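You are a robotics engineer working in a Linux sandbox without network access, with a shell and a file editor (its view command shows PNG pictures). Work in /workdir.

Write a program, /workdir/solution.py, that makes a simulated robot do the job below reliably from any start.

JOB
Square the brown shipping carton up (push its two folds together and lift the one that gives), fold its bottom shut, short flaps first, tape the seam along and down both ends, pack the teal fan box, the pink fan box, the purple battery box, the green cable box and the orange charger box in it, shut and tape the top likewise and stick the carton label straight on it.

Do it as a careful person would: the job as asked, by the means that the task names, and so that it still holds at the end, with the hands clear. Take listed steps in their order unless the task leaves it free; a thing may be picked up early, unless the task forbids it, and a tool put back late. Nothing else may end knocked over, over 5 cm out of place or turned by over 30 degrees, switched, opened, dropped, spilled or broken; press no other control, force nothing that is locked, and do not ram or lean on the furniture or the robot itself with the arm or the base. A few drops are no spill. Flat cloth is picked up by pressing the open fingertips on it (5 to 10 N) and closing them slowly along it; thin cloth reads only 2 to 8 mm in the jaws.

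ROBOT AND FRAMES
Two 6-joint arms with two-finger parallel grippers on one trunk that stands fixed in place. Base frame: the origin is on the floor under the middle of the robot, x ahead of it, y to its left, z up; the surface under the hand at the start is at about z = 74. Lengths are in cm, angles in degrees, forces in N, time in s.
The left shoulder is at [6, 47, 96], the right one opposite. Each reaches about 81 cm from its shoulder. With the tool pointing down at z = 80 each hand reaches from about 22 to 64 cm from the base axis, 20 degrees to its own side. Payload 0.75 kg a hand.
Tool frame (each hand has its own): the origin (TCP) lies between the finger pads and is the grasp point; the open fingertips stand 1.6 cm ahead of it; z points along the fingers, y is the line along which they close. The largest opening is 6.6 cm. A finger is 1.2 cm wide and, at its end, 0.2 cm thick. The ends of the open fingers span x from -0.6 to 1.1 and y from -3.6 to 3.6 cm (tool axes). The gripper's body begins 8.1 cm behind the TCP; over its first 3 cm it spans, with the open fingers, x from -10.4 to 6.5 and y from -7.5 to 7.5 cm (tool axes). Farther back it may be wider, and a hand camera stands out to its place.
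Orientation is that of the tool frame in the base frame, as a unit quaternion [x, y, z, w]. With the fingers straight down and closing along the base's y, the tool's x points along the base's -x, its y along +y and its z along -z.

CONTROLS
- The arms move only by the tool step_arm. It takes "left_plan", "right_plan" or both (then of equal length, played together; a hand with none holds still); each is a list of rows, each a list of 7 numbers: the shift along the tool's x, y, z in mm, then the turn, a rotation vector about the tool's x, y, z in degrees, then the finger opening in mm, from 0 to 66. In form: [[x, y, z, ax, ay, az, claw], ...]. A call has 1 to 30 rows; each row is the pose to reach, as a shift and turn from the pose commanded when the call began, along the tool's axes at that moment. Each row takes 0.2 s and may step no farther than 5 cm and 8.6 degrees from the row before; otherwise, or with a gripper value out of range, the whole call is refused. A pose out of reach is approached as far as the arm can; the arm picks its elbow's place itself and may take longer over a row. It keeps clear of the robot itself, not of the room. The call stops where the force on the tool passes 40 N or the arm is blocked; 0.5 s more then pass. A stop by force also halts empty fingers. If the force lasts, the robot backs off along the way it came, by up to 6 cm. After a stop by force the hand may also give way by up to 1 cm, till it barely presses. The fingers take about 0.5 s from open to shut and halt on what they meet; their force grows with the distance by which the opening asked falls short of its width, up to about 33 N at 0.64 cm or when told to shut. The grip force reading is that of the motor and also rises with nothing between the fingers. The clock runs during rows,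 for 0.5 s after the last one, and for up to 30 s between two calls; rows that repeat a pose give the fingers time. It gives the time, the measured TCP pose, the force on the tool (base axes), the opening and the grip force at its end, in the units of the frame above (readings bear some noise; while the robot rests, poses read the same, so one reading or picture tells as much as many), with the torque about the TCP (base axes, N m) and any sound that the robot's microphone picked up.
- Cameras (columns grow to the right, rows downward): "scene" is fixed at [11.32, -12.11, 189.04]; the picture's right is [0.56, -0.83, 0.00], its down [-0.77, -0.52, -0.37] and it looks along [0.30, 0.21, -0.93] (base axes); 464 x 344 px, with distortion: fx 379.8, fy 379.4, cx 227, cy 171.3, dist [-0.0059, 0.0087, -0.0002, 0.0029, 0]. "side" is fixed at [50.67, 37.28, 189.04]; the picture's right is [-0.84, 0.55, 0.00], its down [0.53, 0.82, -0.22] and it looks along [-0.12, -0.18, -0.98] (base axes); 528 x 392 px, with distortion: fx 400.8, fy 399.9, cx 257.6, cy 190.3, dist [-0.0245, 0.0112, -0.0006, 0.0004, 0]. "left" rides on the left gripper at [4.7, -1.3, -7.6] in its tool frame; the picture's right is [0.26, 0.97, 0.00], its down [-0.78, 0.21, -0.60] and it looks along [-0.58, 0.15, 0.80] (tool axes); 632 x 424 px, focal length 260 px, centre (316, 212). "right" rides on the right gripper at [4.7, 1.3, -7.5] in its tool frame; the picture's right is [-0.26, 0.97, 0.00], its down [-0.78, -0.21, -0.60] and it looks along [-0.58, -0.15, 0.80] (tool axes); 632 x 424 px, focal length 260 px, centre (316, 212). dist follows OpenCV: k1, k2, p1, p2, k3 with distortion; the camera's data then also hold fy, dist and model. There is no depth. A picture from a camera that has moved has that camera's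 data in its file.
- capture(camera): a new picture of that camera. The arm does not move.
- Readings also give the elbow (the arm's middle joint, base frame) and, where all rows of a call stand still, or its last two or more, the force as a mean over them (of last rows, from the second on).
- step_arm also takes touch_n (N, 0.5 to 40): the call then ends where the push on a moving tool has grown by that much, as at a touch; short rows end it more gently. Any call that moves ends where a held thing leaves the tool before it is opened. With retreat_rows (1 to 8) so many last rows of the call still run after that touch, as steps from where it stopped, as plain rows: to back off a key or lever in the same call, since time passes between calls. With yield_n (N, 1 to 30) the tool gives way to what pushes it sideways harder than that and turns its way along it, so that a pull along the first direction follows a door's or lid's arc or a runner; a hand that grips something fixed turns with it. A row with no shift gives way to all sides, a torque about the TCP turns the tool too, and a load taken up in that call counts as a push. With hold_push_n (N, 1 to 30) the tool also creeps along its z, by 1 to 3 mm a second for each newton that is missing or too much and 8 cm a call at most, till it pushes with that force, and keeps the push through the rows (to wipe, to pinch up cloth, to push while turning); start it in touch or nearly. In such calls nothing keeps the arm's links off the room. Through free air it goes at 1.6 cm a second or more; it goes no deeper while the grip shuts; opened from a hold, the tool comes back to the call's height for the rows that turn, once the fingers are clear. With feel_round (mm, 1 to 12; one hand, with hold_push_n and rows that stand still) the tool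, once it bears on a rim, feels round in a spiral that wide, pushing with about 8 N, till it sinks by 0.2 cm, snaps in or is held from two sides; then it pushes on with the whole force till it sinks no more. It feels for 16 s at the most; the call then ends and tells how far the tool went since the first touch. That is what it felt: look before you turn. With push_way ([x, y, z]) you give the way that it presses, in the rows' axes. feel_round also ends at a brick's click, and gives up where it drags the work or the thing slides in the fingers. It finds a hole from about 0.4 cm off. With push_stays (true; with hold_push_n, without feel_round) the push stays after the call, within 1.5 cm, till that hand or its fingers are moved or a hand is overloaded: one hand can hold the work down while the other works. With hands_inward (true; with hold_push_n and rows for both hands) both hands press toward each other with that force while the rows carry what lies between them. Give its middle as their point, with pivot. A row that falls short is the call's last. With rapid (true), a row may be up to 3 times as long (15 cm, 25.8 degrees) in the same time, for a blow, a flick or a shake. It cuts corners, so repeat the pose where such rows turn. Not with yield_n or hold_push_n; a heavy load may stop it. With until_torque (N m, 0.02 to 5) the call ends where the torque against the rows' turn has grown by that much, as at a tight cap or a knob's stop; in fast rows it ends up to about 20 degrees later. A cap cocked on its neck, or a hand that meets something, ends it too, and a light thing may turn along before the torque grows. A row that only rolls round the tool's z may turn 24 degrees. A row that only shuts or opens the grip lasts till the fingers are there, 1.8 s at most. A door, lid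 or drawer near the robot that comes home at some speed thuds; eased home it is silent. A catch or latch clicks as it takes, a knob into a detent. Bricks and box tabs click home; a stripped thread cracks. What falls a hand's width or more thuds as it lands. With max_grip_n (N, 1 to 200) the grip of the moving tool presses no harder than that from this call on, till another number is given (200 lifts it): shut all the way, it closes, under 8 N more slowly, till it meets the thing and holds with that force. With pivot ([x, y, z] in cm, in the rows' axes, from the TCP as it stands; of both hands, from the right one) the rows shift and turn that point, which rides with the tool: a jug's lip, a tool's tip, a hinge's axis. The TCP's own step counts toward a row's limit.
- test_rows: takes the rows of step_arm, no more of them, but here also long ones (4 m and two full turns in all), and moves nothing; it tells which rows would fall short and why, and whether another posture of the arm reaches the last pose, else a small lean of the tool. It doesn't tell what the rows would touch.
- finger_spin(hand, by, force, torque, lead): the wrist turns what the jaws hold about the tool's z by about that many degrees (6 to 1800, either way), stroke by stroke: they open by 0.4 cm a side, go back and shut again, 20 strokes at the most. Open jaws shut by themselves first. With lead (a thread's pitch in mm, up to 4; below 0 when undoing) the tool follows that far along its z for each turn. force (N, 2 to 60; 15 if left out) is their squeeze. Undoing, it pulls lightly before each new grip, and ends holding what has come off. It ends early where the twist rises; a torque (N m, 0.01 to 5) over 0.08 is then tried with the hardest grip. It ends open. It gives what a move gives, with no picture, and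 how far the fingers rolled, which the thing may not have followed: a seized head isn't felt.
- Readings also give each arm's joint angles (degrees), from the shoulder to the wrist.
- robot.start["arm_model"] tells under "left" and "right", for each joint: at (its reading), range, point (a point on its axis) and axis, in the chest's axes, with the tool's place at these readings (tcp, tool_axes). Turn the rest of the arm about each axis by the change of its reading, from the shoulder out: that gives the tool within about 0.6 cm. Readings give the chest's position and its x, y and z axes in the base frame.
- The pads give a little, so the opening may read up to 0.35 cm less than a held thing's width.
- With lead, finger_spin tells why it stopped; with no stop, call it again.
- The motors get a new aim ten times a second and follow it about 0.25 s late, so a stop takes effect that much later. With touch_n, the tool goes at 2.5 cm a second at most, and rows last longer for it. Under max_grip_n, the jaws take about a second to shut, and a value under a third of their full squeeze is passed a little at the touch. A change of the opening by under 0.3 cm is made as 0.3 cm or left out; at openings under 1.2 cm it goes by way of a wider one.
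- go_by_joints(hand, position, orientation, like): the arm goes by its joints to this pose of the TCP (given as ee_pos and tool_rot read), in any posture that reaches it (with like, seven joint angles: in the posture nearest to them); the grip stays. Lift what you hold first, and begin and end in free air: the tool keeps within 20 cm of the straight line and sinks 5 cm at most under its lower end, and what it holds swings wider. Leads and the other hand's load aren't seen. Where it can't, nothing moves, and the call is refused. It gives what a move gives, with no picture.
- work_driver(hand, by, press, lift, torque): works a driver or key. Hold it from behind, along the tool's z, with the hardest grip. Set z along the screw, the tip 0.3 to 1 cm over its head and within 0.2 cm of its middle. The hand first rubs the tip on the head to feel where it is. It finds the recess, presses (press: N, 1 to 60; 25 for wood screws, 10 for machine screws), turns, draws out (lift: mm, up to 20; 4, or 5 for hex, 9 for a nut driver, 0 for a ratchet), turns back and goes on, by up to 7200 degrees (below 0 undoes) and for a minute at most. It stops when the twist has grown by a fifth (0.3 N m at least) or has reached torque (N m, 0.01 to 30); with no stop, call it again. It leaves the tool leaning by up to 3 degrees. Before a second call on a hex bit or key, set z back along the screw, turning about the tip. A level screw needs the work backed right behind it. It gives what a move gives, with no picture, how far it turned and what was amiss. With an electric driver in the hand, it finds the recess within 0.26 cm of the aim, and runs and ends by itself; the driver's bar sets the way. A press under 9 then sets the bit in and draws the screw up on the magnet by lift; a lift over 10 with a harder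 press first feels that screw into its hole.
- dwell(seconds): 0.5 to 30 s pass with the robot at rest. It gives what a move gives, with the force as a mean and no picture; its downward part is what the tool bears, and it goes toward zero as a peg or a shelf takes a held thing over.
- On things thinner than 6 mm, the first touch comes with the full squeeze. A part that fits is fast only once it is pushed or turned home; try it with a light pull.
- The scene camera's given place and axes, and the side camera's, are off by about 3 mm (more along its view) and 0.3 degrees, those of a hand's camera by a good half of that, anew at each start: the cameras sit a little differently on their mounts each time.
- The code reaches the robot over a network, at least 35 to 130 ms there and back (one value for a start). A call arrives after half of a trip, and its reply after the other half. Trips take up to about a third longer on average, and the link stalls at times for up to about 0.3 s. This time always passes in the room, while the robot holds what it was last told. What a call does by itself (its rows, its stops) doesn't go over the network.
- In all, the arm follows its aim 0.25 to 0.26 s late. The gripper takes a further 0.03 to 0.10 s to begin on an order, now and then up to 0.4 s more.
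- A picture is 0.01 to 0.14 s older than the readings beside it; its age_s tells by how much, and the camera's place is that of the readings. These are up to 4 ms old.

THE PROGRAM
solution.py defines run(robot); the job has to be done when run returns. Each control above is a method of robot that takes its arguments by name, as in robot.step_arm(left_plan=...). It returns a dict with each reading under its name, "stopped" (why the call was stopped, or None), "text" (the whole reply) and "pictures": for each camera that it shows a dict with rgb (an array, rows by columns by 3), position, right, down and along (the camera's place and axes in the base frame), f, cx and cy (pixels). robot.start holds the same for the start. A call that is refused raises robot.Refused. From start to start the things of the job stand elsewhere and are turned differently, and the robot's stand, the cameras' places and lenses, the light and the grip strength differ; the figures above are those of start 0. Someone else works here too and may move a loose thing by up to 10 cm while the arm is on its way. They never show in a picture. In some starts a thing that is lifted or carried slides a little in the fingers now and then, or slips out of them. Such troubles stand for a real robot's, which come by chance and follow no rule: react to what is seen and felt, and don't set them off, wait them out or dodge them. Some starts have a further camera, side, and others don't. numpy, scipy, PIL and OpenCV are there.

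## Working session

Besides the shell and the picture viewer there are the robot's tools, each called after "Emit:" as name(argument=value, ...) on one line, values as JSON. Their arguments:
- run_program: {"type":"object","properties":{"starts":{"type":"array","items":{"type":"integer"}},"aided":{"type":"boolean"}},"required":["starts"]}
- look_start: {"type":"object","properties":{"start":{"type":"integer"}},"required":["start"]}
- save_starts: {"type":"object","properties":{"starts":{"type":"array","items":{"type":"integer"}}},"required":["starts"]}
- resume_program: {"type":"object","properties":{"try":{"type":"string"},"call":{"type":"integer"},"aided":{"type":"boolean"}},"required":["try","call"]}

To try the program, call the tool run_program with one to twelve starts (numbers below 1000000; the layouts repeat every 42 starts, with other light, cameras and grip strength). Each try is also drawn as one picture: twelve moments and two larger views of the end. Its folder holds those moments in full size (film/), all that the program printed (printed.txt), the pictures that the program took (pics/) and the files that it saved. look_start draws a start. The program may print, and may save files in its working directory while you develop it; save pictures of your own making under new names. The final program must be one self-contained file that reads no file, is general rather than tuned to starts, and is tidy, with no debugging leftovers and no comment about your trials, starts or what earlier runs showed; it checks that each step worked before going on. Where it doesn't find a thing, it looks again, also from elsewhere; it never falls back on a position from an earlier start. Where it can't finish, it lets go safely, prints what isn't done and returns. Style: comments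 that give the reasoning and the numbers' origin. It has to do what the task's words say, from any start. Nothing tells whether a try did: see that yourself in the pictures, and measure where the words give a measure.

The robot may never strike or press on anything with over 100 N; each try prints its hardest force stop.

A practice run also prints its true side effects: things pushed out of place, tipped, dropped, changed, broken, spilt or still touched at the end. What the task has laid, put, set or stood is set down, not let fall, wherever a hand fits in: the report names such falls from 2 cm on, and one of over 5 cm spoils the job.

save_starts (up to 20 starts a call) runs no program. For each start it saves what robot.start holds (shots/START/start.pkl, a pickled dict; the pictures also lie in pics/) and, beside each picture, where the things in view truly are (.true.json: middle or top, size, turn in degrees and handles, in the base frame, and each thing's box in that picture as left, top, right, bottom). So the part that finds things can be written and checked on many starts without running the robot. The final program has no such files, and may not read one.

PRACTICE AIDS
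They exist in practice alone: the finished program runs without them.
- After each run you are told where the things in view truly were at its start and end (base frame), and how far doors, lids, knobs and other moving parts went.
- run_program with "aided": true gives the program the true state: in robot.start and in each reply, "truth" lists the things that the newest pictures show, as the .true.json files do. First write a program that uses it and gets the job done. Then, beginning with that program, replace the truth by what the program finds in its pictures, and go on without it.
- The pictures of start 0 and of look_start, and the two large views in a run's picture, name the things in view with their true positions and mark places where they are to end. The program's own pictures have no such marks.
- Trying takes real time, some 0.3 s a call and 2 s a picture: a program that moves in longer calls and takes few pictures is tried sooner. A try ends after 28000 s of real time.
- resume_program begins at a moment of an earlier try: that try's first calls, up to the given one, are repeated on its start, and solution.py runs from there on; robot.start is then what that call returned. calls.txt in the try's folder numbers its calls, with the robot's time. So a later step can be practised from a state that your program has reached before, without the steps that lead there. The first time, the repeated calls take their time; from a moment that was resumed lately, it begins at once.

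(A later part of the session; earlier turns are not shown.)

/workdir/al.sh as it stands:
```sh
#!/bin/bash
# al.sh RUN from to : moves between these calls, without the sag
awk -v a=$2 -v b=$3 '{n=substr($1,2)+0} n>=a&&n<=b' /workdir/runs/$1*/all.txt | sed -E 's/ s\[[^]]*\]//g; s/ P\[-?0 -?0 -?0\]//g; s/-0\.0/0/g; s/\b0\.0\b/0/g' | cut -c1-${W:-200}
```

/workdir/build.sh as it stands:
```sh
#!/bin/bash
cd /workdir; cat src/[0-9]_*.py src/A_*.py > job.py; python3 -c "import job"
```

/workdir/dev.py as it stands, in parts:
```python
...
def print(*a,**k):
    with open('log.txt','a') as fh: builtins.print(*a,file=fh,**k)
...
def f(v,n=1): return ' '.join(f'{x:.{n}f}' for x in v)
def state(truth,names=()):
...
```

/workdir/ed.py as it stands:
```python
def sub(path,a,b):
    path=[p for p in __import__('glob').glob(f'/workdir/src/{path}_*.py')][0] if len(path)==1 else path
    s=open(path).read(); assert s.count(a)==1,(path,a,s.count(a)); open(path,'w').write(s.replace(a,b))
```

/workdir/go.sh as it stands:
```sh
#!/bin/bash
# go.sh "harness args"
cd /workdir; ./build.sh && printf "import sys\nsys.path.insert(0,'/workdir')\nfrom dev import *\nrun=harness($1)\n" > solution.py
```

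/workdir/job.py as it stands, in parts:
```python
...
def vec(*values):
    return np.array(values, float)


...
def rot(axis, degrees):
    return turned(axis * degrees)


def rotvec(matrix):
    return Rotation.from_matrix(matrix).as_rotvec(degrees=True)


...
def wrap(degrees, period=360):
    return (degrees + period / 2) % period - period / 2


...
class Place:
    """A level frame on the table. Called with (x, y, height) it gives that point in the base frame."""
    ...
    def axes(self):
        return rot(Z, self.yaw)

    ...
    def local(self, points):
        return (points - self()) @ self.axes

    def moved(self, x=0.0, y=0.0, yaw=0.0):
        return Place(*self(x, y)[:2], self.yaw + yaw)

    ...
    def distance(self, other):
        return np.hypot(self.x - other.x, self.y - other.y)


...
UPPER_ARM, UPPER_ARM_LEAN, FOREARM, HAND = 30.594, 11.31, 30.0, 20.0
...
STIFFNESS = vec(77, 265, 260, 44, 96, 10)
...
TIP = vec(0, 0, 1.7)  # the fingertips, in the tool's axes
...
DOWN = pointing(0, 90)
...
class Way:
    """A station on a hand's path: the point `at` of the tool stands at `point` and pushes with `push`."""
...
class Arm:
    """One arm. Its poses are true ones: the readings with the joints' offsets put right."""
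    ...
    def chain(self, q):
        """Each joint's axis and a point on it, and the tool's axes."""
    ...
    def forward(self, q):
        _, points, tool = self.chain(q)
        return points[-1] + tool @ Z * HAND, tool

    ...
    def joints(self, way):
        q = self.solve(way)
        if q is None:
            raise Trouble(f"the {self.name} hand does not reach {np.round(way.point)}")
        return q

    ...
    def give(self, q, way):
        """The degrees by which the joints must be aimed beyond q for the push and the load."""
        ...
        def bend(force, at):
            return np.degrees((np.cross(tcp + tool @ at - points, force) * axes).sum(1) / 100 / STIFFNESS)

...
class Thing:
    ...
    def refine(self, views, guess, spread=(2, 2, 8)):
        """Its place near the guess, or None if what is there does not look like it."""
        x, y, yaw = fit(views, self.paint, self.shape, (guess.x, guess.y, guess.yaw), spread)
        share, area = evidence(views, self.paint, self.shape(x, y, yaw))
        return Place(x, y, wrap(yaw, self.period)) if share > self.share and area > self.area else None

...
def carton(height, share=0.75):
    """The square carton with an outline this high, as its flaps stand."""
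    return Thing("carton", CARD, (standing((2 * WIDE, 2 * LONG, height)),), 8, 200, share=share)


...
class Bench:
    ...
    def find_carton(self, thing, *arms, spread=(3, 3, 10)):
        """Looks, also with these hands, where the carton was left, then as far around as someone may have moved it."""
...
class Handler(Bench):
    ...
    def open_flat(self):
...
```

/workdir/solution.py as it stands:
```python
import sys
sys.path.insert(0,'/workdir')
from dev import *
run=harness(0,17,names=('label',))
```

View /workdir/runs/145_start30/fail56.png

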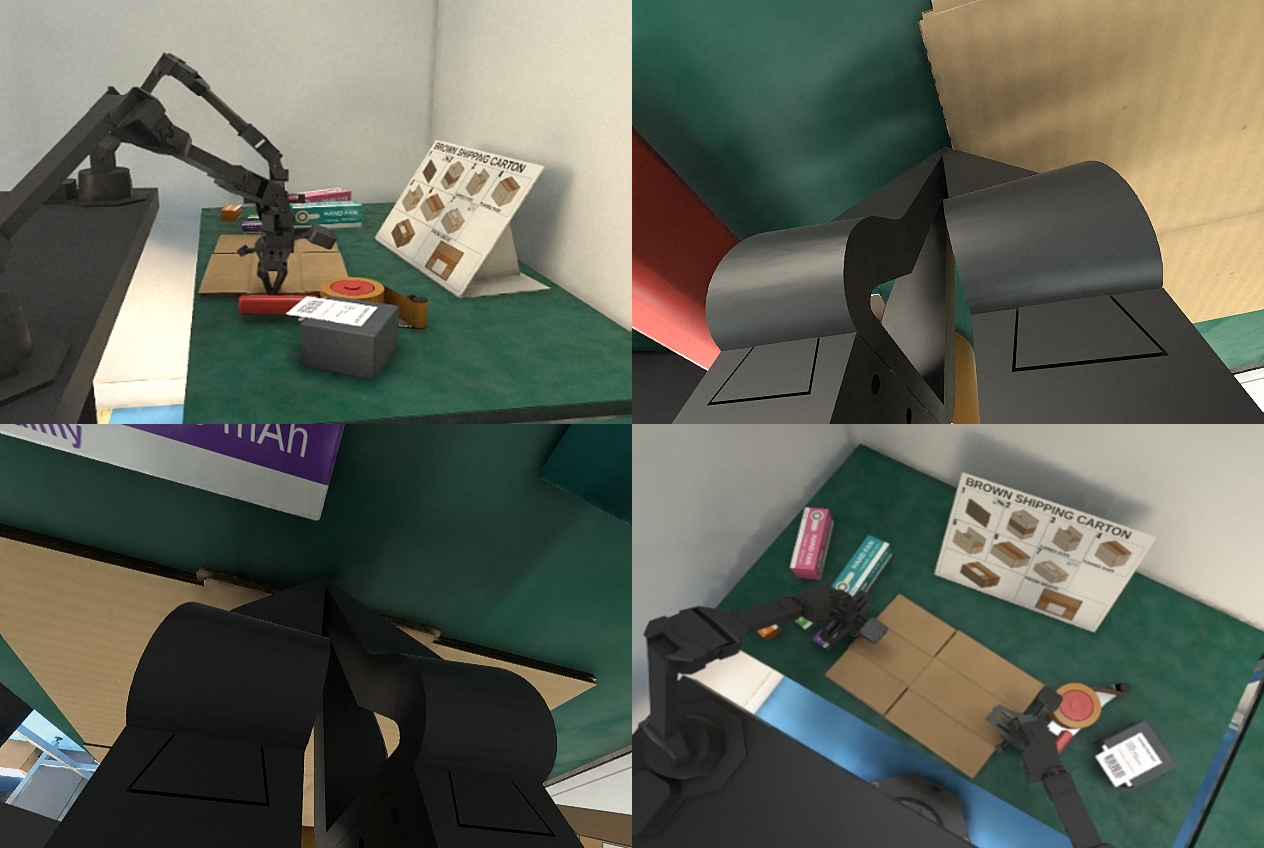

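```bash
cd /workdir && ./al.sh 145_start30 27 102; grep -v "^While" runs/145_start30/log.txt | cut -c1-200 | head -20
```

```text
#31 make_room:1003 L p[54.3 27.1 85.4] e[-0.2 0.1 -0.6] F[-7 2 -1] o0.00 R p[51.4 0.9 85.2] e[-0.1 -0.2 -0.8] F[-6 -7 -0] o0.00
#32 make_room:1004 L p[54.5 26.9 76.9] e[0.1 -0.1 -0.1] F[1 -1 2] o0.00 R p[51.7 1.4 77.1] e[0.2 0.3 0.1] F[2 1 2] o0.00
#33 make_room:1007 L p[46.4 25.8 85.6] e[-0.1 0.3 -0.4] F[0 0 -3] o0.00 R p[43.7 -0.8 85.0] e[0.2 -0.5 -1.0] F[-4 -4 -2] o0.00
#39 go:1047 L p[48.0 31.8 85.7] e[0 0.1 -0.3] F[-5 1 0] o0.00 R p[43.4 -5.2 85.7] e[-0.3 -0.1 -0.4] F[-5 -7 -1] o0.00
#40 go:1047 L p[48.0 31.6 76.3] e[0 -0.1 -0.1] F[1 0 2] o0.00 R p[43.9 -5.0 76.5] e[0.1 0.1 0.1] F[0 1 2] o0.00
#41 go:1047 L p[48.6 37.5 75.9] e[0 0 -0.3] F[5 -1 -3] o0.00 R p[43.1 -10.9 75.9] e[0 0 -0.4] F[6 5 -3] o0.00
#42 prise:1058 L p[48.2 34.4 76.0] e[-0.1 -0.2 0] F[-1 1 1] o0.00 R p[42.9 -9.8 75.9] e[-0.2 0 -0.1] F[-5 -6 1] o0.00
#43 touch:332 L p[48.4 35.4 74.0] e[0 0 0] F[-3 -0 4] o0.00
#44 touch:332 L p[49.2 35.4 74.0] e[0 0 0] F[-1 0 4] o0.00
#45 touch:332 R p[43.6 -9.5 76.6] e[0 0 0] F[3 3 -1] o0.00
#46 touch:332 R p[43.8 -9.5 74.0] e[0 0 0] F[-4 -3 1] o0.00
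#47 touch:332 R p[43.9 -9.3 74.1] e[0 0 0] F[-4 -3 -0] o0.00
#48 prise:1063 L p[48.8 34.7 75.2] e[0.5 0.1 0.4] F[5 -0 -3] o0.00 R p[43.6 -9.2 75.5] e[0.4 0.6 0.7] F[6 5 -2] o0.00
#49 prise:1063 L p[48.2 34.7 74.1] e[-0.1 0.1 0.1] P[0 0 -4] F[1 0 2] o0.00 R p[43.3 -9.8 74.3] e[0.1 0 0.2] P[0 0 -4] F[1 1 1] o0.00
#50 prise:1066 R p[43.0 -7.6 74.3] e[-0.4 0.5 0.3] P[1 6 -4] F[-5 -8 2] o0.00
#51 go:1047 L p[48.3 35.2 74.1] e[0 0.5 0] P[-1 -10 -5] F[2 12 4] o0.00 R p[43.3 -7.7 74.4] e[-0.1 0.4 0.3] P[1 10 -4] F[-4 -12 -1] o0.00
#52 go:1047 L p[48.4 35.4 74.1] e[0 0 0] F[0 -1 2] o0.00 R p[43.6 -8.0 74.3] e[0 0 0] F[-3 -3 0] o0.00
#57 back_off:1911 L p[48.4 35.5 74.1] e[0 0.1 0] F[1 -1 0] o0.61
#58 back_off:1913 L p[48.4 36.9 82.7] e[-0.1 0.2 0] F[0 -0 -3] o0.61
#59 lift:1735 L p[48.3 37.0 100.8] e[-0.2 0.3 0.1] F[0 -0 -3] o0.61
#60 back_off:1911 R p[43.8 -7.9 74.5] e[0.2 0.1 0.2] F[0 1 1] o0.61
#61 back_off:1913 R p[43.7 -8.7 83.0] e[0.1 -0.1 0] F[1 0 -3] o0.61
#62 lift:1735 R p[43.8 -8.8 101.4] e[0.2 -0.2 0.6] F[-7 -6 -2] o0.61
#68 go:1047 L p[48.5 33.9 85.8] e[-0.1 0.2 -0.2] F[-5 0 -0] o0.00 R p[44.5 -3.2 85.5] e[-0.3 0 -0.5] F[-8 -7 -1] o0.00
#69 go:1047 L p[48.8 33.5 76.5] e[0.2 -0.1 0.1] F[0 -0 2] o0.00 R p[44.7 -3.1 76.3] e[-0.1 0.1 -0.1] F[-5 -5 1] o0.00
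#70 go:1047 L p[49.2 39.4 76.0] e[0 0 -0.2] F[2 -2 0] o0.00 R p[44.3 -9.1 75.9] e[0.1 -0.1 -0.4] F[6 5 -3] o0.00
#71 prise:1058 L p[48.8 36.6 75.9] e[-0.1 -0.1 -0.1] F[-3 0 2] o0.00 R p[44.1 -7.9 76.2] e[-0.2 0 0.1] F[-6 -5 1] o0.00
#72 touch:332 L p[49.0 37.3 74.0] e[0 0 0] F[0 -2 3] o0.00
#73 touch:332 L p[49.1 37.2 74.0] e[0 0 0] F[-1 -1 2] o0.00
#74 touch:332 R p[44.4 -8.0 74.0] e[0 0 0] F[2 2 0] o0.00
#75 touch:332 R p[44.4 -8.1 74.1] e[0 0 0] F[-0 0 2] o0.00
#76 prise:1063 L p[48.8 36.5 74.5] e[-0.1 -0.2 -0.3] F[2 0 -4] o0.00 R p[44.1 -8.5 74.0] e[-0.2 -0.6 -0.7] F[3 3 -4] o0.00
#77 prise:1063 L p[48.8 36.5 74.1] e[-0.1 -0.1 0] P[0 0 -4] F[1 -1 2] o0.00 R p[44.4 -7.9 74.1] e[0.1 0 0] P[0 0 -4] F[1 0 2] o0.00
#78 prise:1066 R p[44.2 -5.8 74.1] e[-0.2 0.4 0.1] P[1 6 -4] F[-6 -10 2] o0.00
#79 go:1047 L p[48.8 37.1 74.1] e[-0.1 0.5 0] P[-1 -10 -5] F[1 11 3] o0.00 R p[44.5 -5.9 74.2] e[0 0.3 0.2] P[1 10 -4] F[-1 -13 -1] o0.00
#80 go:1047 L p[48.9 37.4 74.0] e[0 0 0] F[1 0 -0] o0.00 R p[44.9 -6.2 74.2] e[0 0 0] F[-4 -5 0] o0.00
#85 back_off:1911 L p[48.9 37.5 74.0] e[-0.1 0.1 0] F[0 -0 -0] o0.61
#86 back_off:1913 L p[49.0 38.8 82.6] e[0 0.2 0] F[-0 -0 -3] o0.61
#87 lift:1735 L p[48.9 39.0 100.7] e[-0.2 0.3 -0.1] F[-0 -0 -3] o0.61
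#88 back_off:1911 R p[45.0 -6.1 74.2] e[0.1 0 0.1] F[-3 -1 0] o0.61
#89 back_off:1913 R p[44.9 -6.3 83.0] e[0.1 0.4 0.1] F[4 3 -2] o0.61
#90 lift:1735 R p[44.8 -6.7 100.8] e[0 0.1 0] F[1 1 -2] o0.61
#96 make_room:1003 L p[48.3 30.0 85.4] e[-0.1 0.6 -0.6] F[-5 2 1] o0.00 R p[46.0 3.6 85.7] e[0 0 -0.3] F[-5 -8 -1] o0.00
#97 make_room:1004 L p[48.5 29.4 77.0] e[0.1 0 0] F[1 0 2] o0.00 R p[46.1 3.7 77.2] e[0 0.2 0.2] F[1 1 2] o0.00
#98 make_room:1007 L p[48.0 29.6 75.2] e[0 0 0] F[-1 -0 -1] o0.00 R p[46.0 3.6 75.7] e[0 0 0] F[-2 -2 1] o0.00
== 0 finding the things: call 26 t=33 cpu=4 carton 53.0 14.1 -7 | carton[50.1 -30.5 81.5]-121/0 label[52.3 -31.8 77.7]-121/0 lw2
roomiest [45.  12.6 -6.5] 0 6.4
roomiest [45.8 12.5 -6.6] 0 0.8
   ! 43 {'stopped in row 10 (left hand)': 'the force on the tool changed by as much as was asked; the c'} [('47.8 36.5 75.9', '-3 -0 4'), ('42.8 -9.0 77.8', '2 2 0')]
   ! 44 {'stopped in row 6 (left hand)': 'the force on the tool changed by as much as was asked; the c'} [('48.5 36.6 75.9', '-1 0 4'), ('42.8 -9.0 77.8', '2 2 -1')]
   ! 45 {'stopped in row 3 (right hand)': 'the force on the tool changed by as much as was asked; the c'} [('48.5 36.5 75.9', '-1 -0 1'), ('43.4 -8.8 78.5', '3 3 -1')]
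   ! 46 {'stopped in row 18 (right hand)': 'the force on the tool changed by as much as was asked; the c'} [('48.5 36.6 75.9', '-1 -0 -0'), ('43.6 -8.8 75.9', '-4 -3 1')]
   ! 47 {'stopped in row 9 (right hand)': 'the force on the tool changed by as much as was asked; the c'} [('48.5 36.6 75.9', '-0 -1 1'), ('43.8 -8.7 75.9', '-4 -3 -0')]
level [0.1 0. ]
apart 43.62603091257814
   ! 52 {'stopped in row 6 (left hand)': 'the arm was blocked (hand on something outside); the command'} [('47.8 36.5 76.1', '0 -1 2'), ('43.4 -7.3 76.2', '-3 -3 0')]
FAILED in 1 call 56 Trouble('the arm was stopped: stopped in row 6 (left hand): the arm was blocked (hand on s C[46.9 23.3 74.2]-96/0 bw178 carton[50.1 -30.5 81.5]-121/0 lw2 rw2 ['square:1142', 'open_
roomiest [46.6 14.4 -5.9] 0 3.0
   ! 72 {'stopped in row 10 (left hand)': 'the force on the tool changed by as much as was asked; the c'} [('48.3 38.3 75.9', '0 -2 3'), ('43.9 -7.1 78.0', '1 2 1')]
   ! 73 {'stopped in row 3 (left hand)': 'the force on the tool changed by as much as was asked; the c'} [('48.4 38.3 75.9', '-1 -1 2'), ('44.0 -7.1 78.0', '3 2 -0')]
   ! 74 {'stopped in row 11 (right hand)': 'the force on the tool changed by as much as was asked; the c'} [('48.4 38.3 75.9', '-1 1 0'), ('44.3 -7.3 75.9', '2 2 0')]
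   ! 75 {'stopped in row 3 (right hand)': 'the force on the tool changed by as much as was asked; the c'} [('48.4 38.3 75.9', '-2 -1 0'), ('44.2 -7.4 75.9', '-0 0 2')]
level [0.1 0. ]
apart 43.72582361391663
   ! 80 {'stopped in row 6 (left hand)': 'the arm was blocked (hand on something outside); the command'} [('48.3 38.5 76.0', '1 0 -0'), ('44.7 -5.5 76.1', '-4 -5 0')]
```

```bash
cd /workdir && cat > /tmp/blk.py <<'E'
import sys; sys.path.insert(0,'/workdir')
from dev import *
import builtins; print=builtins.print
L,R=Arm('left'),Arm('right')
for name,x,y,yaw in (('30',45.8,12.5,-6.6),('0',40.3,8.5,-2.6),('4',31,4.9,0.9)):
    c=Place(x,y,yaw)
    for F in (22,26,28):
      for arm,w in ((L,Way(c(0,21.9,0),c.axes@rot(X,-9)@DOWN@rot(Z,90),0,c.axes@vec(0,-F,-F/8-2),TIP-0.5*X)),(R,Way(c(0,-20.5,0),c.axes@rot(X,4)@DOWN,0,c.axes@vec(0,F,-2)))):
        q=arm.joints(w); g=arm.give(q,w); a,A=arm.forward(q); b,B=arm.forward(q+g)
        print(name,F,arm.name,'q',q.round(0),'give',g.round(1),'d',(b-a).round(1),round(np.linalg.norm(b-a),1),'rot',round(np.linalg.norm(rotvec(A.T@B)),1))
E
python3 /tmp/blk.py; grep -h "blocked" runs/*/log.txt | grep "^   !" | cut -c1-200 | sort | uniq | tail -30; grep -l "blocked" runs/*/log.txt | tr '\n' ' '
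```

```text
30 22 left q [ 12.  36.  99.  13.  45. -94.] give [ 7.1  0.4  0.   4.1  0.2 -0. ] d [-2.2 -6.1 -0.1] 6.5 rot 5.2
30 22 right q [45. 50. 69.  3. 57. 50.] give [ 5.4 -0.6 -1.3  3.3 -2.2  0. ] d [-3.4  5.3  1.3] 6.4 rot 6.1
30 26 left q [ 12.  36.  99.  13.  45. -94.] give [ 7.2  0.3  0.   4.2  0.2 -0. ] d [-2.2 -6.1 -0.1] 6.5 rot 5.2
30 26 right q [45. 50. 69.  3. 57. 50.] give [ 5.4 -0.6 -1.3  3.3 -2.2  0. ] d [-3.4  5.3  1.4] 6.5 rot 6.2
30 28 left q [ 12.  36.  99.  13.  45. -94.] give [ 7.2  0.3  0.   4.2  0.2 -0. ] d [-2.2 -6.1 -0.1] 6.5 rot 5.2
30 28 right q [45. 50. 69.  3. 57. 50.] give [ 5.4 -0.6 -1.3  3.3 -2.2  0. ] d [-3.4  5.3  1.4] 6.5 rot 6.2
0 22 left q [ 20.  29. 114.  15.  35. -85.] give [ 5.9  0.1 -0.4  3.4 -0.2  0. ] d [-1.6 -4.3  0.2] 4.6 rot 3.8
0 22 right q [45. 41. 89.  4. 47. 45.] give [ 5.2 -0.6 -1.4  3.2 -2.   0. ] d [-2.7  4.8  1.2] 5.6 rot 5.5
0 26 left q [ 20.  29. 114.  15.  35. -85.] give [ 7.   0.1 -0.5  4.  -0.3  0. ] d [-1.9 -5.1  0.3] 5.5 rot 4.5
0 26 right q [45. 41. 89.  4. 47. 45.] give [ 6.  -0.7 -1.6  3.7 -2.3  0. ] d [-3.1  5.5  1.4] 6.5 rot 6.4
0 28 left q [ 20.  29. 114.  15.  35. -85.] give [ 7.5  0.1 -0.6  4.3 -0.3  0. ] d [-2.1 -5.5  0.3] 5.9 rot 4.8
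0 28 right q [45. 41. 89.  4. 47. 45.] give [ 6.  -0.7 -1.6  3.7 -2.3  0. ] d [-3.1  5.5  1.4] 6.5 rot 6.4
4 22 left q [ 34.  20. 133.  19.  23. -73.] give [ 4.  -0.3 -1.2  2.2 -0.8 -0. ] d [-0.4 -2.7  0.5] 2.7 rot 3.0
4 22 right q [ 50.  30. 111.   4.  36.  45.] give [ 4.2 -0.6 -1.6  2.6 -2.   0. ] d [-1.5  3.7  1.1] 4.2 rot 4.9
4 26 left q [ 34.  20. 133.  19.  23. -73.] give [ 4.7 -0.3 -1.4  2.6 -0.9 -0. ] d [-0.5 -3.1  0.7] 3.3 rot 3.6
4 26 right q [ 50.  30. 111.   4.  36.  45.] give [ 5.  -0.8 -1.8  3.  -2.4  0. ] d [-1.8  4.4  1.4] 5.0 rot 5.8
4 28 left q [ 34.  20. 133.  19.  23. -73.] give [ 5.1 -0.4 -1.5  2.8 -1.  -0. ] d [-0.6 -3.4  0.7] 3.5 rot 3.8
4 28 right q [ 50.  30. 111.   4.  36.  45.] give [ 5.4 -0.8 -2.   3.3 -2.6  0. ] d [-2.   4.8  1.5] 5.4 rot 6.3
   ! 120 {'stopped in row 5 (left hand)': 'the arm was blocked (hand on the other arm); the commanded p'} [('44.9 6.3 103.2', '1 -1 -1'), ('39.4 7.8 102.8', '-2 -6 -2')]
   ! 325 {'stopped in row 15 (left hand)': 'the arm was blocked (hand on something outside); the command'} [('43.0 17.6 86.6', '3 -1 -2'), ('43.4 -9.6 86.2', '2 2 -3')]
   ! 343 {'stopped in row 15 (left hand)': 'the arm was blocked (hand on something outside); the command'} [('42.3 17.5 86.1', '4 -3 -3'), ('43.6 -9.8 86.1', '3 1 -2')]
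   ! 361 {'stopped in row 14 (left hand)': 'the arm was blocked (hand on something outside); the command'} [('42.4 17.3 86.5', '3 -2 -3'), ('43.8 -9.9 86.4', '3 3 -3')]
   ! 470 {'stopped in row 8 (left hand)': 'the arm was blocked (hand on something outside); the command'} [('48.5 11.7 83.8', '-7 4 0'), ('30.0 1.0 83.4', '-5 -7 1')]
   ! 478 {'stopped in row 21 (right hand)': 'the arm was blocked (hand on something outside); the command'} [('32.6 14.2 83.9', '-4 3 0'), ('44.9 -10.9 82.2', '7 6 -2')]
   ! 483 {'stopped in row 3 (left hand)': 'the arm was blocked (hand on something outside); the command'} [('50.7 14.3 83.2', '-4 3 1'), ('33.2 3.7 83.4', '-0 2 0')]
   ! 488 {'stopped in row 8 (left hand)': 'the arm was blocked (hand on something outside); the command'} [('47.6 10.7 83.6', '-6 4 -0'), ('29.2 0.1 83.6', '-3 -5 1')]
   ! 52 {'stopped in row 6 (left hand)': 'the arm was blocked (hand on something outside); the command'} [('47.8 36.5 76.1', '0 -1 2'), ('43.4 -7.3 76.2', '-3 -3 0')]
   ! 555 {'stopped in row 8 (left hand)': 'the arm was blocked (hand on something outside); the command'} [('49.7 11.0 82.9', '-3 2 0'), ('31.5 0.9 83.0', '-4 -6 1')]
   ! 573 {'stopped in row 8 (left hand)': 'the arm was blocked (hand on something outside); the command'} [('49.2 9.7 83.8', '-2 2 -0'), ('30.8 0.1 82.9', '-4 -8 0')]
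   ! 591 {'stopped in row 8 (left hand)': 'the arm was blocked (hand on something outside); the command'} [('48.1 9.0 83.0', '-6 4 0'), ('29.6 -0.5 83.2', '-4 -6 1')]
   ! 80 {'stopped in row 6 (left hand)': 'the arm was blocked (hand on something outside); the command'} [('48.3 38.5 76.0', '1 0 -0'), ('44.7 -5.5 76.1', '-4 -5 0')]
runs/129_start5/log.txt runs/129_start6/log.txt runs/133_start13/log.txt runs/138_start13/log.txt runs/138_start17/log.txt runs/144_start13/log.txt runs/145_start30/log.txt 
```

```bash
cd /workdir && ./al.sh 145_start0 36 48; ./al.sh 145_start4 36 48; sed -n 50,53p runs/145_start30/calls.txt; sed -n 78,81p runs/145_start30/calls.txt
```

```text
#36 touch:332 L p[42.0 31.1 73.8] e[0 0 0] F[-3 1 5] o0.00
#37 touch:332 R p[39.6 -13.3 73.8] e[0 0 0] F[2 2 -1] o0.00
#38 touch:332 R p[40.1 -13.3 73.7] e[0 0 0] F[-2 -3 1] o0.00
#39 prise:1063 L p[41.8 30.7 75.0] e[0.4 -0.1 0.3] F[4 -1 -3] o0.00 R p[39.8 -13.6 75.0] e[0.5 0.3 0.6] F[5 4 -3] o0.00
#40 prise:1063 L p[41.2 30.8 73.9] e[-0.1 0 0] P[0 0 -4] F[-1 1 4] o0.00 R p[39.1 -13.6 74.0] e[-0.2 0.3 0.2] P[0 0 -4] F[1 2 4] o0.00
#41 prise:1066 R p[38.9 -11.7 73.9] e[-0.5 0.4 0.2] P[0 6 -4] F[-4 -7 2] o0.00
#42 go:1047 L p[41.4 31.1 73.9] e[0 0.2 0] P[-0 -10 -5] F[-2 14 2] o0.00 R p[39.4 -11.7 74.1] e[0 0.4 0.4] P[0 10 -4] F[1 -10 -1] o0.00
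#43 go:1047 L p[41.4 30.9 73.9] e[0.1 0.1 0] P[-1 -22 -3] F[1 23 -3] o0.00 R p[39.7 -11.6 75.8] e[0.3 0.4 0.2] P[1 22 0] F[4 -16 -2] o0.00
#44 go:1047 L p[41.1 30.4 74.4] e[-0.2 -0.4 -0.1] P[-0 -6 -1] F[5 3 -5] o0.00 R p[39.6 -7.1 86.2] e[0 0.1 0.3] P[0 6 0] F[2 -4 -1] o0.00
#45 go:1047 L p[41.3 30.6 74.4] e[0 -0.3 0] P[-0 -5 -1] F[1 3 -0] o0.00 R p[39.7 -5.3 87.7] e[0 0.2 0.4] P[0 5 0] F[0 -3 -1] o0.00
#46 go:1047 L p[41.6 32.1 74.2] e[0.2 -0.1 0.2] F[1 0 2] o0.00 R p[39.5 -12.8 78.3] e[0.2 0.1 0.5] F[1 2 2] o0.00
#47 prise:1076 R p[39.3 -13.1 84.7] e[-0.1 -0.1 0] F[1 0 -4] o0.00
#48 open_up:1088 L p[41.4 31.6 83.1] e[0.1 -0.1 0.2] F[2 -0 -2] o0.00 R p[39.5 -12.5 85.4] e[0.1 0 0.3] F[-3 -4 1] o6.60
#36 touch:332 L p[31.4 27.2 74.2] e[0 0 0] F[1 -1 2] o0.00
#37 touch:332 R p[31.6 -17.2 74.0] e[0 0 0] F[-0 -2 3] o0.00
#38 touch:332 R p[31.8 -17.0 74.0] e[0 0 0] F[-2 -1 -0] o0.00
#39 prise:1063 L p[31.2 26.7 75.3] e[0.6 -0.5 0.3] F[3 -1 -4] o0.00 R p[31.6 -17.1 75.1] e[0.2 0.4 0.4] F[4 2 -5] o0.00
#40 prise:1063 L p[30.6 27.3 74.3] e[-0.1 0.1 0] P[0 0 -4] F[-0 0 7] o0.00 R p[31.4 -17.7 73.9] e[0 -0.1 0] P[0 0 -4] F[0 -1 5] o0.00
#41 prise:1066 R p[31.2 -15.5 74.2] e[-0.2 0.3 0.3] P[-0 6 -4] F[-3 -6 1] o0.00
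#42 go:1047 L p[30.8 27.4 74.3] e[0.1 0.2 0] P[0 -10 -5] F[1 12 -2] o0.00 R p[31.4 -15.6 74.2] e[0 0.2 0.3] P[-0 10 -4] F[0 -12 -1] o0.00
#43 go:1047 L p[30.9 27.4 74.3] e[0.3 0.2 0.1] P[0 -22 -3] F[-1 25 -3] o0.00 R p[32.0 -15.4 76.0] e[0.6 0.3 0.2] P[-0 22 0] F[3 -21 -3] o0.00
#44 go:1047 L p[30.8 27.0 74.8] e[0.1 -0.2 0] P[0 -6 -1] F[2 1 -5] o0.00 R p[31.3 -10.7 86.4] e[0 0.1 0.3] P[-0 6 0] F[1 -3 -2] o0.00
#45 go:1047 L p[30.8 26.9 74.8] e[0.1 -0.3 0] P[0 -5 -1] F[4 1 -4] o0.00 R p[31.2 -9.1 87.8] e[-0.1 0.1 0.3] P[-0 5 0] F[1 -3 -1] o0.00
#46 go:1047 L p[30.7 28.5 74.5] e[0 0 0.1] F[3 -2 -3] o0.00 R p[31.7 -16.5 78.3] e[0.3 0.1 0.3] F[0 0 2] o0.00
#47 prise:1076 R p[31.5 -16.8 85.1] e[0.1 -0.1 0.1] F[0 0 -4] o0.00
#48 open_up:1088 L p[30.6 28.1 83.1] e[-0.1 0.1 -0.1] F[3 -2 -2] o0.00 R p[31.3 -16.1 85.2] e[-0.1 0.1 0.1] F[-2 -3 2] o6.59
50 75.9 s step_arm
51 77.3 s step_arm
52 79.0 s step_arm
53 79.1 s capture
78 113.3 s step_arm
79 114.7 s step_arm
80 116.4 s step_arm
81 116.5 s capture
```

```bash
cd /workdir && cat > exp1.py <<'E'
from dev import *
def custom(J,P):
    mv=J.move
    class Done(Exception): pass
    def give(self,q,way):
        axes,points,tool=self.chain(q); tcp=points[-1]+tool@Z*HAND
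        return np.degrees((np.cross(tcp+tool@way.at-points,way.push)*axes).sum(1)/100/STIFFNESS)
    old=Arm.give; Arm.give=give
    def hook(paths,**k):
        p=list(paths.values())[0]
        if isinstance(p,list) and np.linalg.norm(p[0].push)>20:
            for F in (15,17,18,19,20,21,22,23,24):
                try: mv({a:replace(w[0],push=w[0].push*F/22) for a,w in paths.items()},hold=5)
                except Trouble as e: print('stop at',F,e); raise Done
                print(F,*[f"{a.name} dq[{f(a.command-a.angles)}] d={np.linalg.norm(a.sent[0]-a.reading[0]):.2f} F[{f(a.force,0)}]" for a in J.both],state(P.truth))
            raise Done
        mv(paths,**k)
    J.move=hook
    try: J.open_flat()
    except Done: pass
    finally: Arm.give=old
E
./go.sh "1,1,ckpt='145_start30',custom=__import__('exp1').custom"
```

```text
(no output)
```

Emit:
resume_program(try="145_start30", call=26, aided=true)

```text
start 30: the program ran to its end; ended at 83 s after 29 calls; force stops 0; side effects: none; picture: runs/146_start30/film.png
truly, at the start (base frame, cm): teal fan box middle [61.9, 44.7, 77.3], turned 3.0 degrees; brown shipping carton inside top [49.0, 24.2, 83.3], turned -96.0 degrees; pink fan box middle [62.7, 60.0, 77.3], turned -155.0 degrees; purple battery box middle [43.6, 42.0, 75.2], turned -4.0 degrees; green cable box middle [45.5, 48.6, 75.2], turned -11.0 degrees; orange charger box middle [37.6, 56.8, 75.7], turned 72.0 degrees; carton label middle [50.1, -30.5, 81.5], turned -121.0 degrees; brown shipping carton back bottom flap middle [41.9, 6.9, 75.2], turned to 0.0 degrees (shut 90.0, open 0.0); brown shipping carton right bottom flap middle [41.9, 3.4, 74.5], turned to -0.0 degrees (shut 90.0, open 0.0); brown shipping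 carton left bottom flap middle [44.7, 28.2, 74.9], turned to 0.0 degrees (shut 90.0, open 0.0); brown shipping carton right wall middle [51.1, 2.3, 74.5], turned to 2.0 degrees (shut 90.0, open 0.0); brown shipping carton back wall middle [51.5, 5.8, 75.2], turned to 178.0 degrees (shut 90.0, open 0.0); brown shipping carton front bottom flap middle [43.9, 24.8, 74.2], turned to 0.0 degrees (shut 90.0, open 0.0); brown shipping carton left wall middle [53.8, 27.2, 74.9], turned to 2.0 degrees (shut 90.0, open 0.0); red tape gun middle [52.5, -16.4, 76.9], turned -8.0 degrees; brown shipping carton back top flap middle [61.0, 4.8, 75.2], turned to 0.0 degrees (shut 90.0, open 0.0)
truly, at the end (base frame, cm): teal fan box middle [61.9, 44.7, 77.3], turned 3.0 degrees; brown shipping carton inside top [42.1, 23.9, 83.3], turned -94.0 degrees; pink fan box middle [62.7, 60.0, 77.3], turned -155.0 degrees; purple battery box middle [43.6, 42.0, 75.2], turned -4.0 degrees; green cable box middle [45.5, 48.6, 75.2], turned -11.0 degrees; orange charger box middle [37.6, 56.8, 75.7], turned 72.0 degrees; carton label middle [50.1, -30.5, 81.5], turned -121.0 degrees; brown shipping carton left wall middle [46.8, 27.0, 74.9], turned to 2.0 degrees (shut 90.0, open 0.0); brown shipping carton right wall middle [44.9, 2.1, 74.5], turned to 2.0 degrees (shut 90.0, open 0.0); brown shipping carton back wall middle [45.1, 5.6, 75.2], turned to 178.0 degrees (shut 90.0, open 0.0); brown shipping carton left bottom flap middle [37.6, 27.8, 74.9], turned to -0.0 degrees (shut 90.0, open 0.0); brown shipping carton right bottom flap middle [35.6, 2.8, 74.5], turned to 0.0 degrees (shut 90.0, open 0.0); brown shipping carton left top flap middle [56.0, 26.3, 74.9], turned to -0.0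 degrees (shut 90.0, open 0.0); brown shipping carton right top flap middle [54.1, 1.4, 74.5], turned to 0.0 degrees (shut 90.0, open 0.0); red tape gun middle [52.5, -16.4, 76.9], turned -8.0 degrees; brown shipping carton back bottom flap middle [35.5, 6.4, 75.2], turned to 0.0 degrees (shut 90.0, open 0.0)
truly, parts that move: brown shipping carton back bottom flap turns from 90 (shut) to 0 (open) degrees: 0 at the start, 0 to 0 on the way, 0 at the end; brown shipping carton right bottom flap turns from 90 (shut) to 0 (open) degrees: -0 at the start, -0 to -0 on the way, 0 at the end; brown shipping carton left bottom flap turns from 90 (shut) to 0 (open) degrees: 0 at the start, 0 to 0 on the way, -0 at the end; brown shipping carton right wall turns from 90 (shut) to 0 (open) degrees: 2 at the start, 2 to 2.5 on the way, 2 at the end; brown shipping carton back wall turns from 90 (shut) to 0 (open) degrees: 178 at the start, 177.5 to 178 on the way, 178 at the end; brown shipping carton front bottom flap turns from 90 (shut) to 0 (open) degrees: 0 at the start, 0 to 0.1 on the way, 0.1 at the end; brown shipping carton left wall turns from 90 (shut) to 0 (open) degrees: 2 at the start, 2 to 2.5 on the way, 2 at the end; brown shipping carton back top flap turns from 90 (shut) to 0 (open) degrees: 0 at the start, 0 to 0 on the way, 0 at the end
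```

```bash
cd /workdir && grep -v "as much" runs/146*/log.txt | cut -c1-260
```

```text
resumed, hands off by 0.04 lw2
roomiest [45.  12.6 -6.5] 0 6.4
roomiest [45.5 12.5 -6. ] 0 0.5
level [0.1 0. ]
apart 43.67756394435798
15 left dq[5.9 -0.9 -0.3 2.8 0.2 -0.1] d=5.13 F[1 18 -1] right dq[3.8 -1.8 -0.1 1.8 -2.4 0.6] d=4.82 F[-1 -15 -2] bw178 lw2 rw2
17 left dq[6.5 0.2 -0.3 3.1 0.3 -0.2] d=5.62 F[-0 20 2] right dq[4.4 -1.8 -0.2 2.1 -2.5 0.8] d=5.44 F[-3 -18 -1] bw178 lw2 rw2
18 left dq[6.9 0.2 -0.1 3.1 0.0 0.2] d=5.86 F[-2 22 2] right dq[4.7 -1.8 -0.2 2.3 -2.7 0.8] d=5.77 F[-3 -22 -1] bw178 lw2 rw2
19 left dq[7.3 0.2 -0.1 3.2 0.0 0.1] d=6.15 F[-1 23 2] right dq[5.3 -1.9 -0.2 2.3 -2.5 1.1] d=6.23 F[-2 -22 -2] bw178 lw2 rw2
   ! 55 {'stopped in row 4 (left hand)': 'the arm was blocked (hand on something outside); the command'} [('47.4 36.7 76.0', '-2 -0 -0'), ('43.8 -7.1 76.5', '-1 -1 1')]
stop at 20 the arm was stopped: stopped in row 4 (left hand): the arm was blocked (hand on something outside); the commanded pose is now the measured one
```

```bash
cd /workdir && cat ed.py && cat src/6_flaps.py && python3 - <<'E'
from ed import sub
sub('1','''        # The robot takes a hand that stays 8 cm behind its aim for blocked.
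        pushing = bend(way.push, way.at)
        pushing *= 6.5 / max(np.linalg.norm(self.forward(q + pushing)[0] - tcp), 6.5)
''','''        # The robot takes an arm that stays 6.5 cm or 7.5 degrees behind its aim for blocked; friction adds to both.
        pushing = bend(way.push, way.at)
        pushing /= max(np.linalg.norm(self.forward(q + pushing)[0] - tcp) / 5.6, abs(pushing[0]) / 6.2, 1)
''')
sub('9','''        label = STUCK_LABEL.refine(self.find_carton(carton(TOP), *self.both), self.carton.moved(LABEL_ASIDE, 0, 90))
        print('stuck', label and (self.carton.local(label()), wrap(label.yaw - self.carton.yaw - 90, 180)))
        return label and abs(wrap(label.yaw - self.carton.yaw - 90, 180))
''','''        views = self.find_carton(carton(TOP), *self.both)
        aim = self.carton.moved(LABEL_ASIDE, 0, 90)
        label = STUCK_LABEL.refine(views, aim)
        print('stuck', label and (self.carton.local(label()), wrap(label.yaw - self.carton.yaw - 90, 180)))
        return abs(wrap(label.yaw - aim.yaw, 180)) if label and label.distance(aim) < 6 else None
''')
E
```

```text
def sub(path,a,b):
    path=[p for p in __import__('glob').glob(f'/workdir/src/{path}_*.py')][0] if len(path)==1 else path
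    s=open(path).read(); assert s.count(a)==1,(path,a,s.count(a)); open(path,'w').write(s.replace(a,b))


# ---------------------------------------------------------------------------------------------
# Folding the flaps
# ---------------------------------------------------------------------------------------------

def on_flap(hinge, inward, angle, radius, off):
    """The point `off` outside a flap that is folded in by `angle` from upright."""
    return hinge + radius * (sin(angle) * inward + cos(angle) * Z) + off * (sin(angle) * Z - cos(angle) * inward)


class Folder(Handler):
    """`rim` is the height of the long flaps' folds; those of the short ones lie a card's thickness lower."""

    def tip(self, point, azimuth, dip, roll=0, claw=0.0, down=0.0):
        """A hand in the carton's frame. Of an open one the finger farther from the robot is placed."""
        return Way(self.carton(*point), self.carton.axes @ pointing(azimuth, dip, roll), claw, -down * Z,
                   vec(0, -np.sign(azimuth) * claw / 2, TIP[2]))

    def on_long(self, rim, side, angle, y, radius, dip, roll=0, claw=OPEN, force=3.0):
        """The outer fingertip on the far (side 1) or near long flap, pushing square to it."""
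        hinge = vec(side * (WIDE - BOARD), y, rim)
        way = self.tip(on_flap(hinge, -side * X, angle, radius, 0.4), -90 * side, dip, roll, claw)
        return replace(way, at=vec(0, claw / 2, TIP[2]), push=self.carton.axes @ on_flap(0 * Z, -side * X, angle, 0, -force))

    def spread_long_flaps(self, rim):
        """A long flap that leans in by only two degrees locks the short ones, so both are first bent outward."""
        def station(arm, angle, radius=7.4, force=0.0):
            hinge, inward = vec(arm.side * (WIDE - BOARD), 0, rim), -arm.side * X
            way = self.tip(on_flap(hinge, inward, angle, radius, -0.6), -90 * arm.side, 57)
            return arm.reaching(replace(way, push=self.carton.axes @ on_flap(0 * Z, inward, angle, 0, force)))

        self.move({arm: station(arm, 15, 12.5) for arm in self.both}, swing=True)
        self.move({arm: [station(arm, 18, 10.5), station(arm, 18), station(arm, 5), station(arm, -5, force=5),
                         station(arm, -15, force=5)] for arm in self.both}, step=1.5, hold=2)
        self.move({arm: [station(arm, 10), station(arm, 10, 12.5)] for arm in self.both}, step=1.5)

    def crease_short_flaps(self, rim):
        """Folds both in at once, so that the pushes cancel, and holds them past level to set."""
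        def station(arm, angle, radius=6.5, off=0.5):
            point = on_flap(vec(0, arm.side * (LONG - BOARD), rim - BOARD), -arm.side * Y, angle, radius, off)
            return self.tip(point, -90 * arm.side, 56)

        self.move({arm: station(arm, 0, 13, 3.5) for arm in self.both}, swing=True)
        self.move({arm: [station(arm, 0, 7, 3.5), *(station(arm, a) for a in np.linspace(0, 106, 10))]
                   for arm in self.both}, step=1.5, touching=True)
        self.arms.wait(4)
        self.move({arm: [station(arm, 90, 6, 1), station(arm, 90, 4, 8)] for arm in self.both}, step=2)

    def fold_near_flap(self, rim):
        """The short flaps spring up by 30 degrees or more and would jam the long ones. So each hand holds
        one down, and the right hand's free finger starts the near long flap over them. The carton is
        so light that a flap only folds while one of the hands presses it onto the table.
        """
        left, right = self.both

        def on_short(height, down=0.0):
            return self.tip((4, LONG - 4.5, rim + height), -90, 30, down=down)

        def astride(x, height, roll, claw=OPEN, deep=3.6, down=0.0):
            return self.tip((x, deep + BOARD - LONG, rim + height), 90, 30, roll, claw, down)

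        self.move({left: on_short(9), right: astride(-4.5, 10, 0, OPEN, -3)}, swing=True)
        self.move({left: [on_short(7), on_short(5)], right: [astride(-4.5, 7, 0, deep=-3), astride(-4.5, 4.5, 0, deep=2)]})
        # Behind their tips the fingers bear on the end walls' rims.
        self.move({left: [on_short(-0.8), on_short(-1.1, 14)],
                   right: [astride(-4.5, -0.8, 0), astride(-4.5, -1.1, 0, down=12)]}, step=1.2, hold=1)
        # The inner finger rolls on the rim like a wheel, so that it does not drag the carton.
        self.move({right: [astride(x, height, roll, claw, down=12) for x, height, roll, claw in (
            (-4.1, -0.8, 30, OPEN), (-3.6, -0.5, 60, OPEN), (-3.1, -0.3, 85, OPEN), (-3, -0.3, 85, 5.6),
            (-3, -0.3, 85, 4.6))]}, step=0.8, turn=6)
        # Under 45 degrees the short flaps would wedge it, so the outer finger stays on it all the way down.
        self.move({right: [self.on_long(rim, -1, angle, -6.7, 6.6, 30, roll, claw) for angle, roll, claw in (
            (57, 75, 4.4), (59, 55, 4.8), (61, 45, 5.3), (63, 35, 5.8), (75, 15, 5.8), (85, 0, 5.8))]}, step=0.8, turn=6)
        self.move({right: [self.on_long(rim, -1, 90, -6.7, 6.4, 40, -10, claw, 5) for claw in (5.8, 4.4, 3, 1.5, 0)]},
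                  step=0.8, turn=6)

    def press_long_flaps(self, rim):
        """Let go untaped, both spring up by 45 degrees; they go down again together, so that the pushes cancel."""
        def station(arm, angle, y, radius, dip, force):
            return self.on_long(rim, arm.side, angle, y * arm.side, radius, dip, claw=0, force=force)

        self.move({arm: station(arm, -10, 2, 13, 56, 0) for arm in self.both}, swing=True)
        self.move({arm: [station(arm, *numbers) for numbers in (
            (-10, 2, 7, 56, 0), (20, 2, 7, 56, 0), (45, 2, 6.8, 54, 3), (70, 4, 6.5, 48, 5), (90, 6.7, 6.4, 40, 5))]
            for arm in self.both}, step=1.2)

    def fold_far_flap(self, rim):
        """Begins with the right fingertips on the near flap, and ends with the left ones on both, astride the seam.

        The far one takes some 6 N, more than the table's friction holds, so the right hand backs the near wall.
        """
        left, right = self.both

        def backing(x, roll, claw=OPEN, down=5.0):
            return self.tip((x, -3, rim + 0.4), 90, 45, roll, claw, down)

        self.move({right: [*(backing(-4.8, 10, claw) for claw in (0, 1.6, 3.2, 4.8, OPEN)), backing(-4.8, -22),
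                           backing(-3.9, -22, down=12)]}, step=0.8, turn=6)
        self.move({left: [replace(left.way.shifted(3 * Z), push=0 * Z), self.tip((4, 17, rim + 8), -90, 48),
                          *(self.on_long(rim, 1, -20, y, 7.8, 58, force=0) for y in (17, 0))]}, step=2)
        fold = [self.on_long(rim, 1, angle, y, radius, dip, force=force) for angle, y, radius, dip, force in (
            (-5, 0, 7.6, 58, 0), (10, 0, 7.6, 58, 4), (25, 0, 7.6, 58, 5), (40, 0, 7.6, 58, 5), (55, 0, 7.3, 58, 5),
            (70, 2, 6.8, 55, 5), (85, 6, 6.2, 48, 4), (90, 7.5, 5.8, 40, 12))]
        self.move({left: fold, right: [replace(right.way, push=right.way.push - way.push * (0.6, 0.6, 0)) for way in fold]},
                  step=1.2)
        free = backing(-4.5, 0, down=0).shifted(2.5 * Z)
        self.move({right: [free, free.backed(9)]}, step=2)

    def shut(self, top):
        rim = top - BOARD
        if self.folded:
            self.find_carton(carton(top + 3, 0.5), *self.both)
            self.press_long_flaps(rim)
        else:
            self.find_carton(carton(rim + FLAP, 0.4), *self.both)
            before = self.carton
            if top == TOP:  # these flaps were its feet; the open tube's own would only shear it
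                self.spread_long_flaps(rim)
            self.crease_short_flaps(rim)
            self.find_carton(creased(top), *self.both)
            print('creased', before, self.carton)
            if self.carton.distance(before) > 2.5:
                raise Trouble("a short flap has pushed the carton along instead of folding")
            self.fold_near_flap(rim)
            self.folded = True
        self.fold_far_flap(rim)
```

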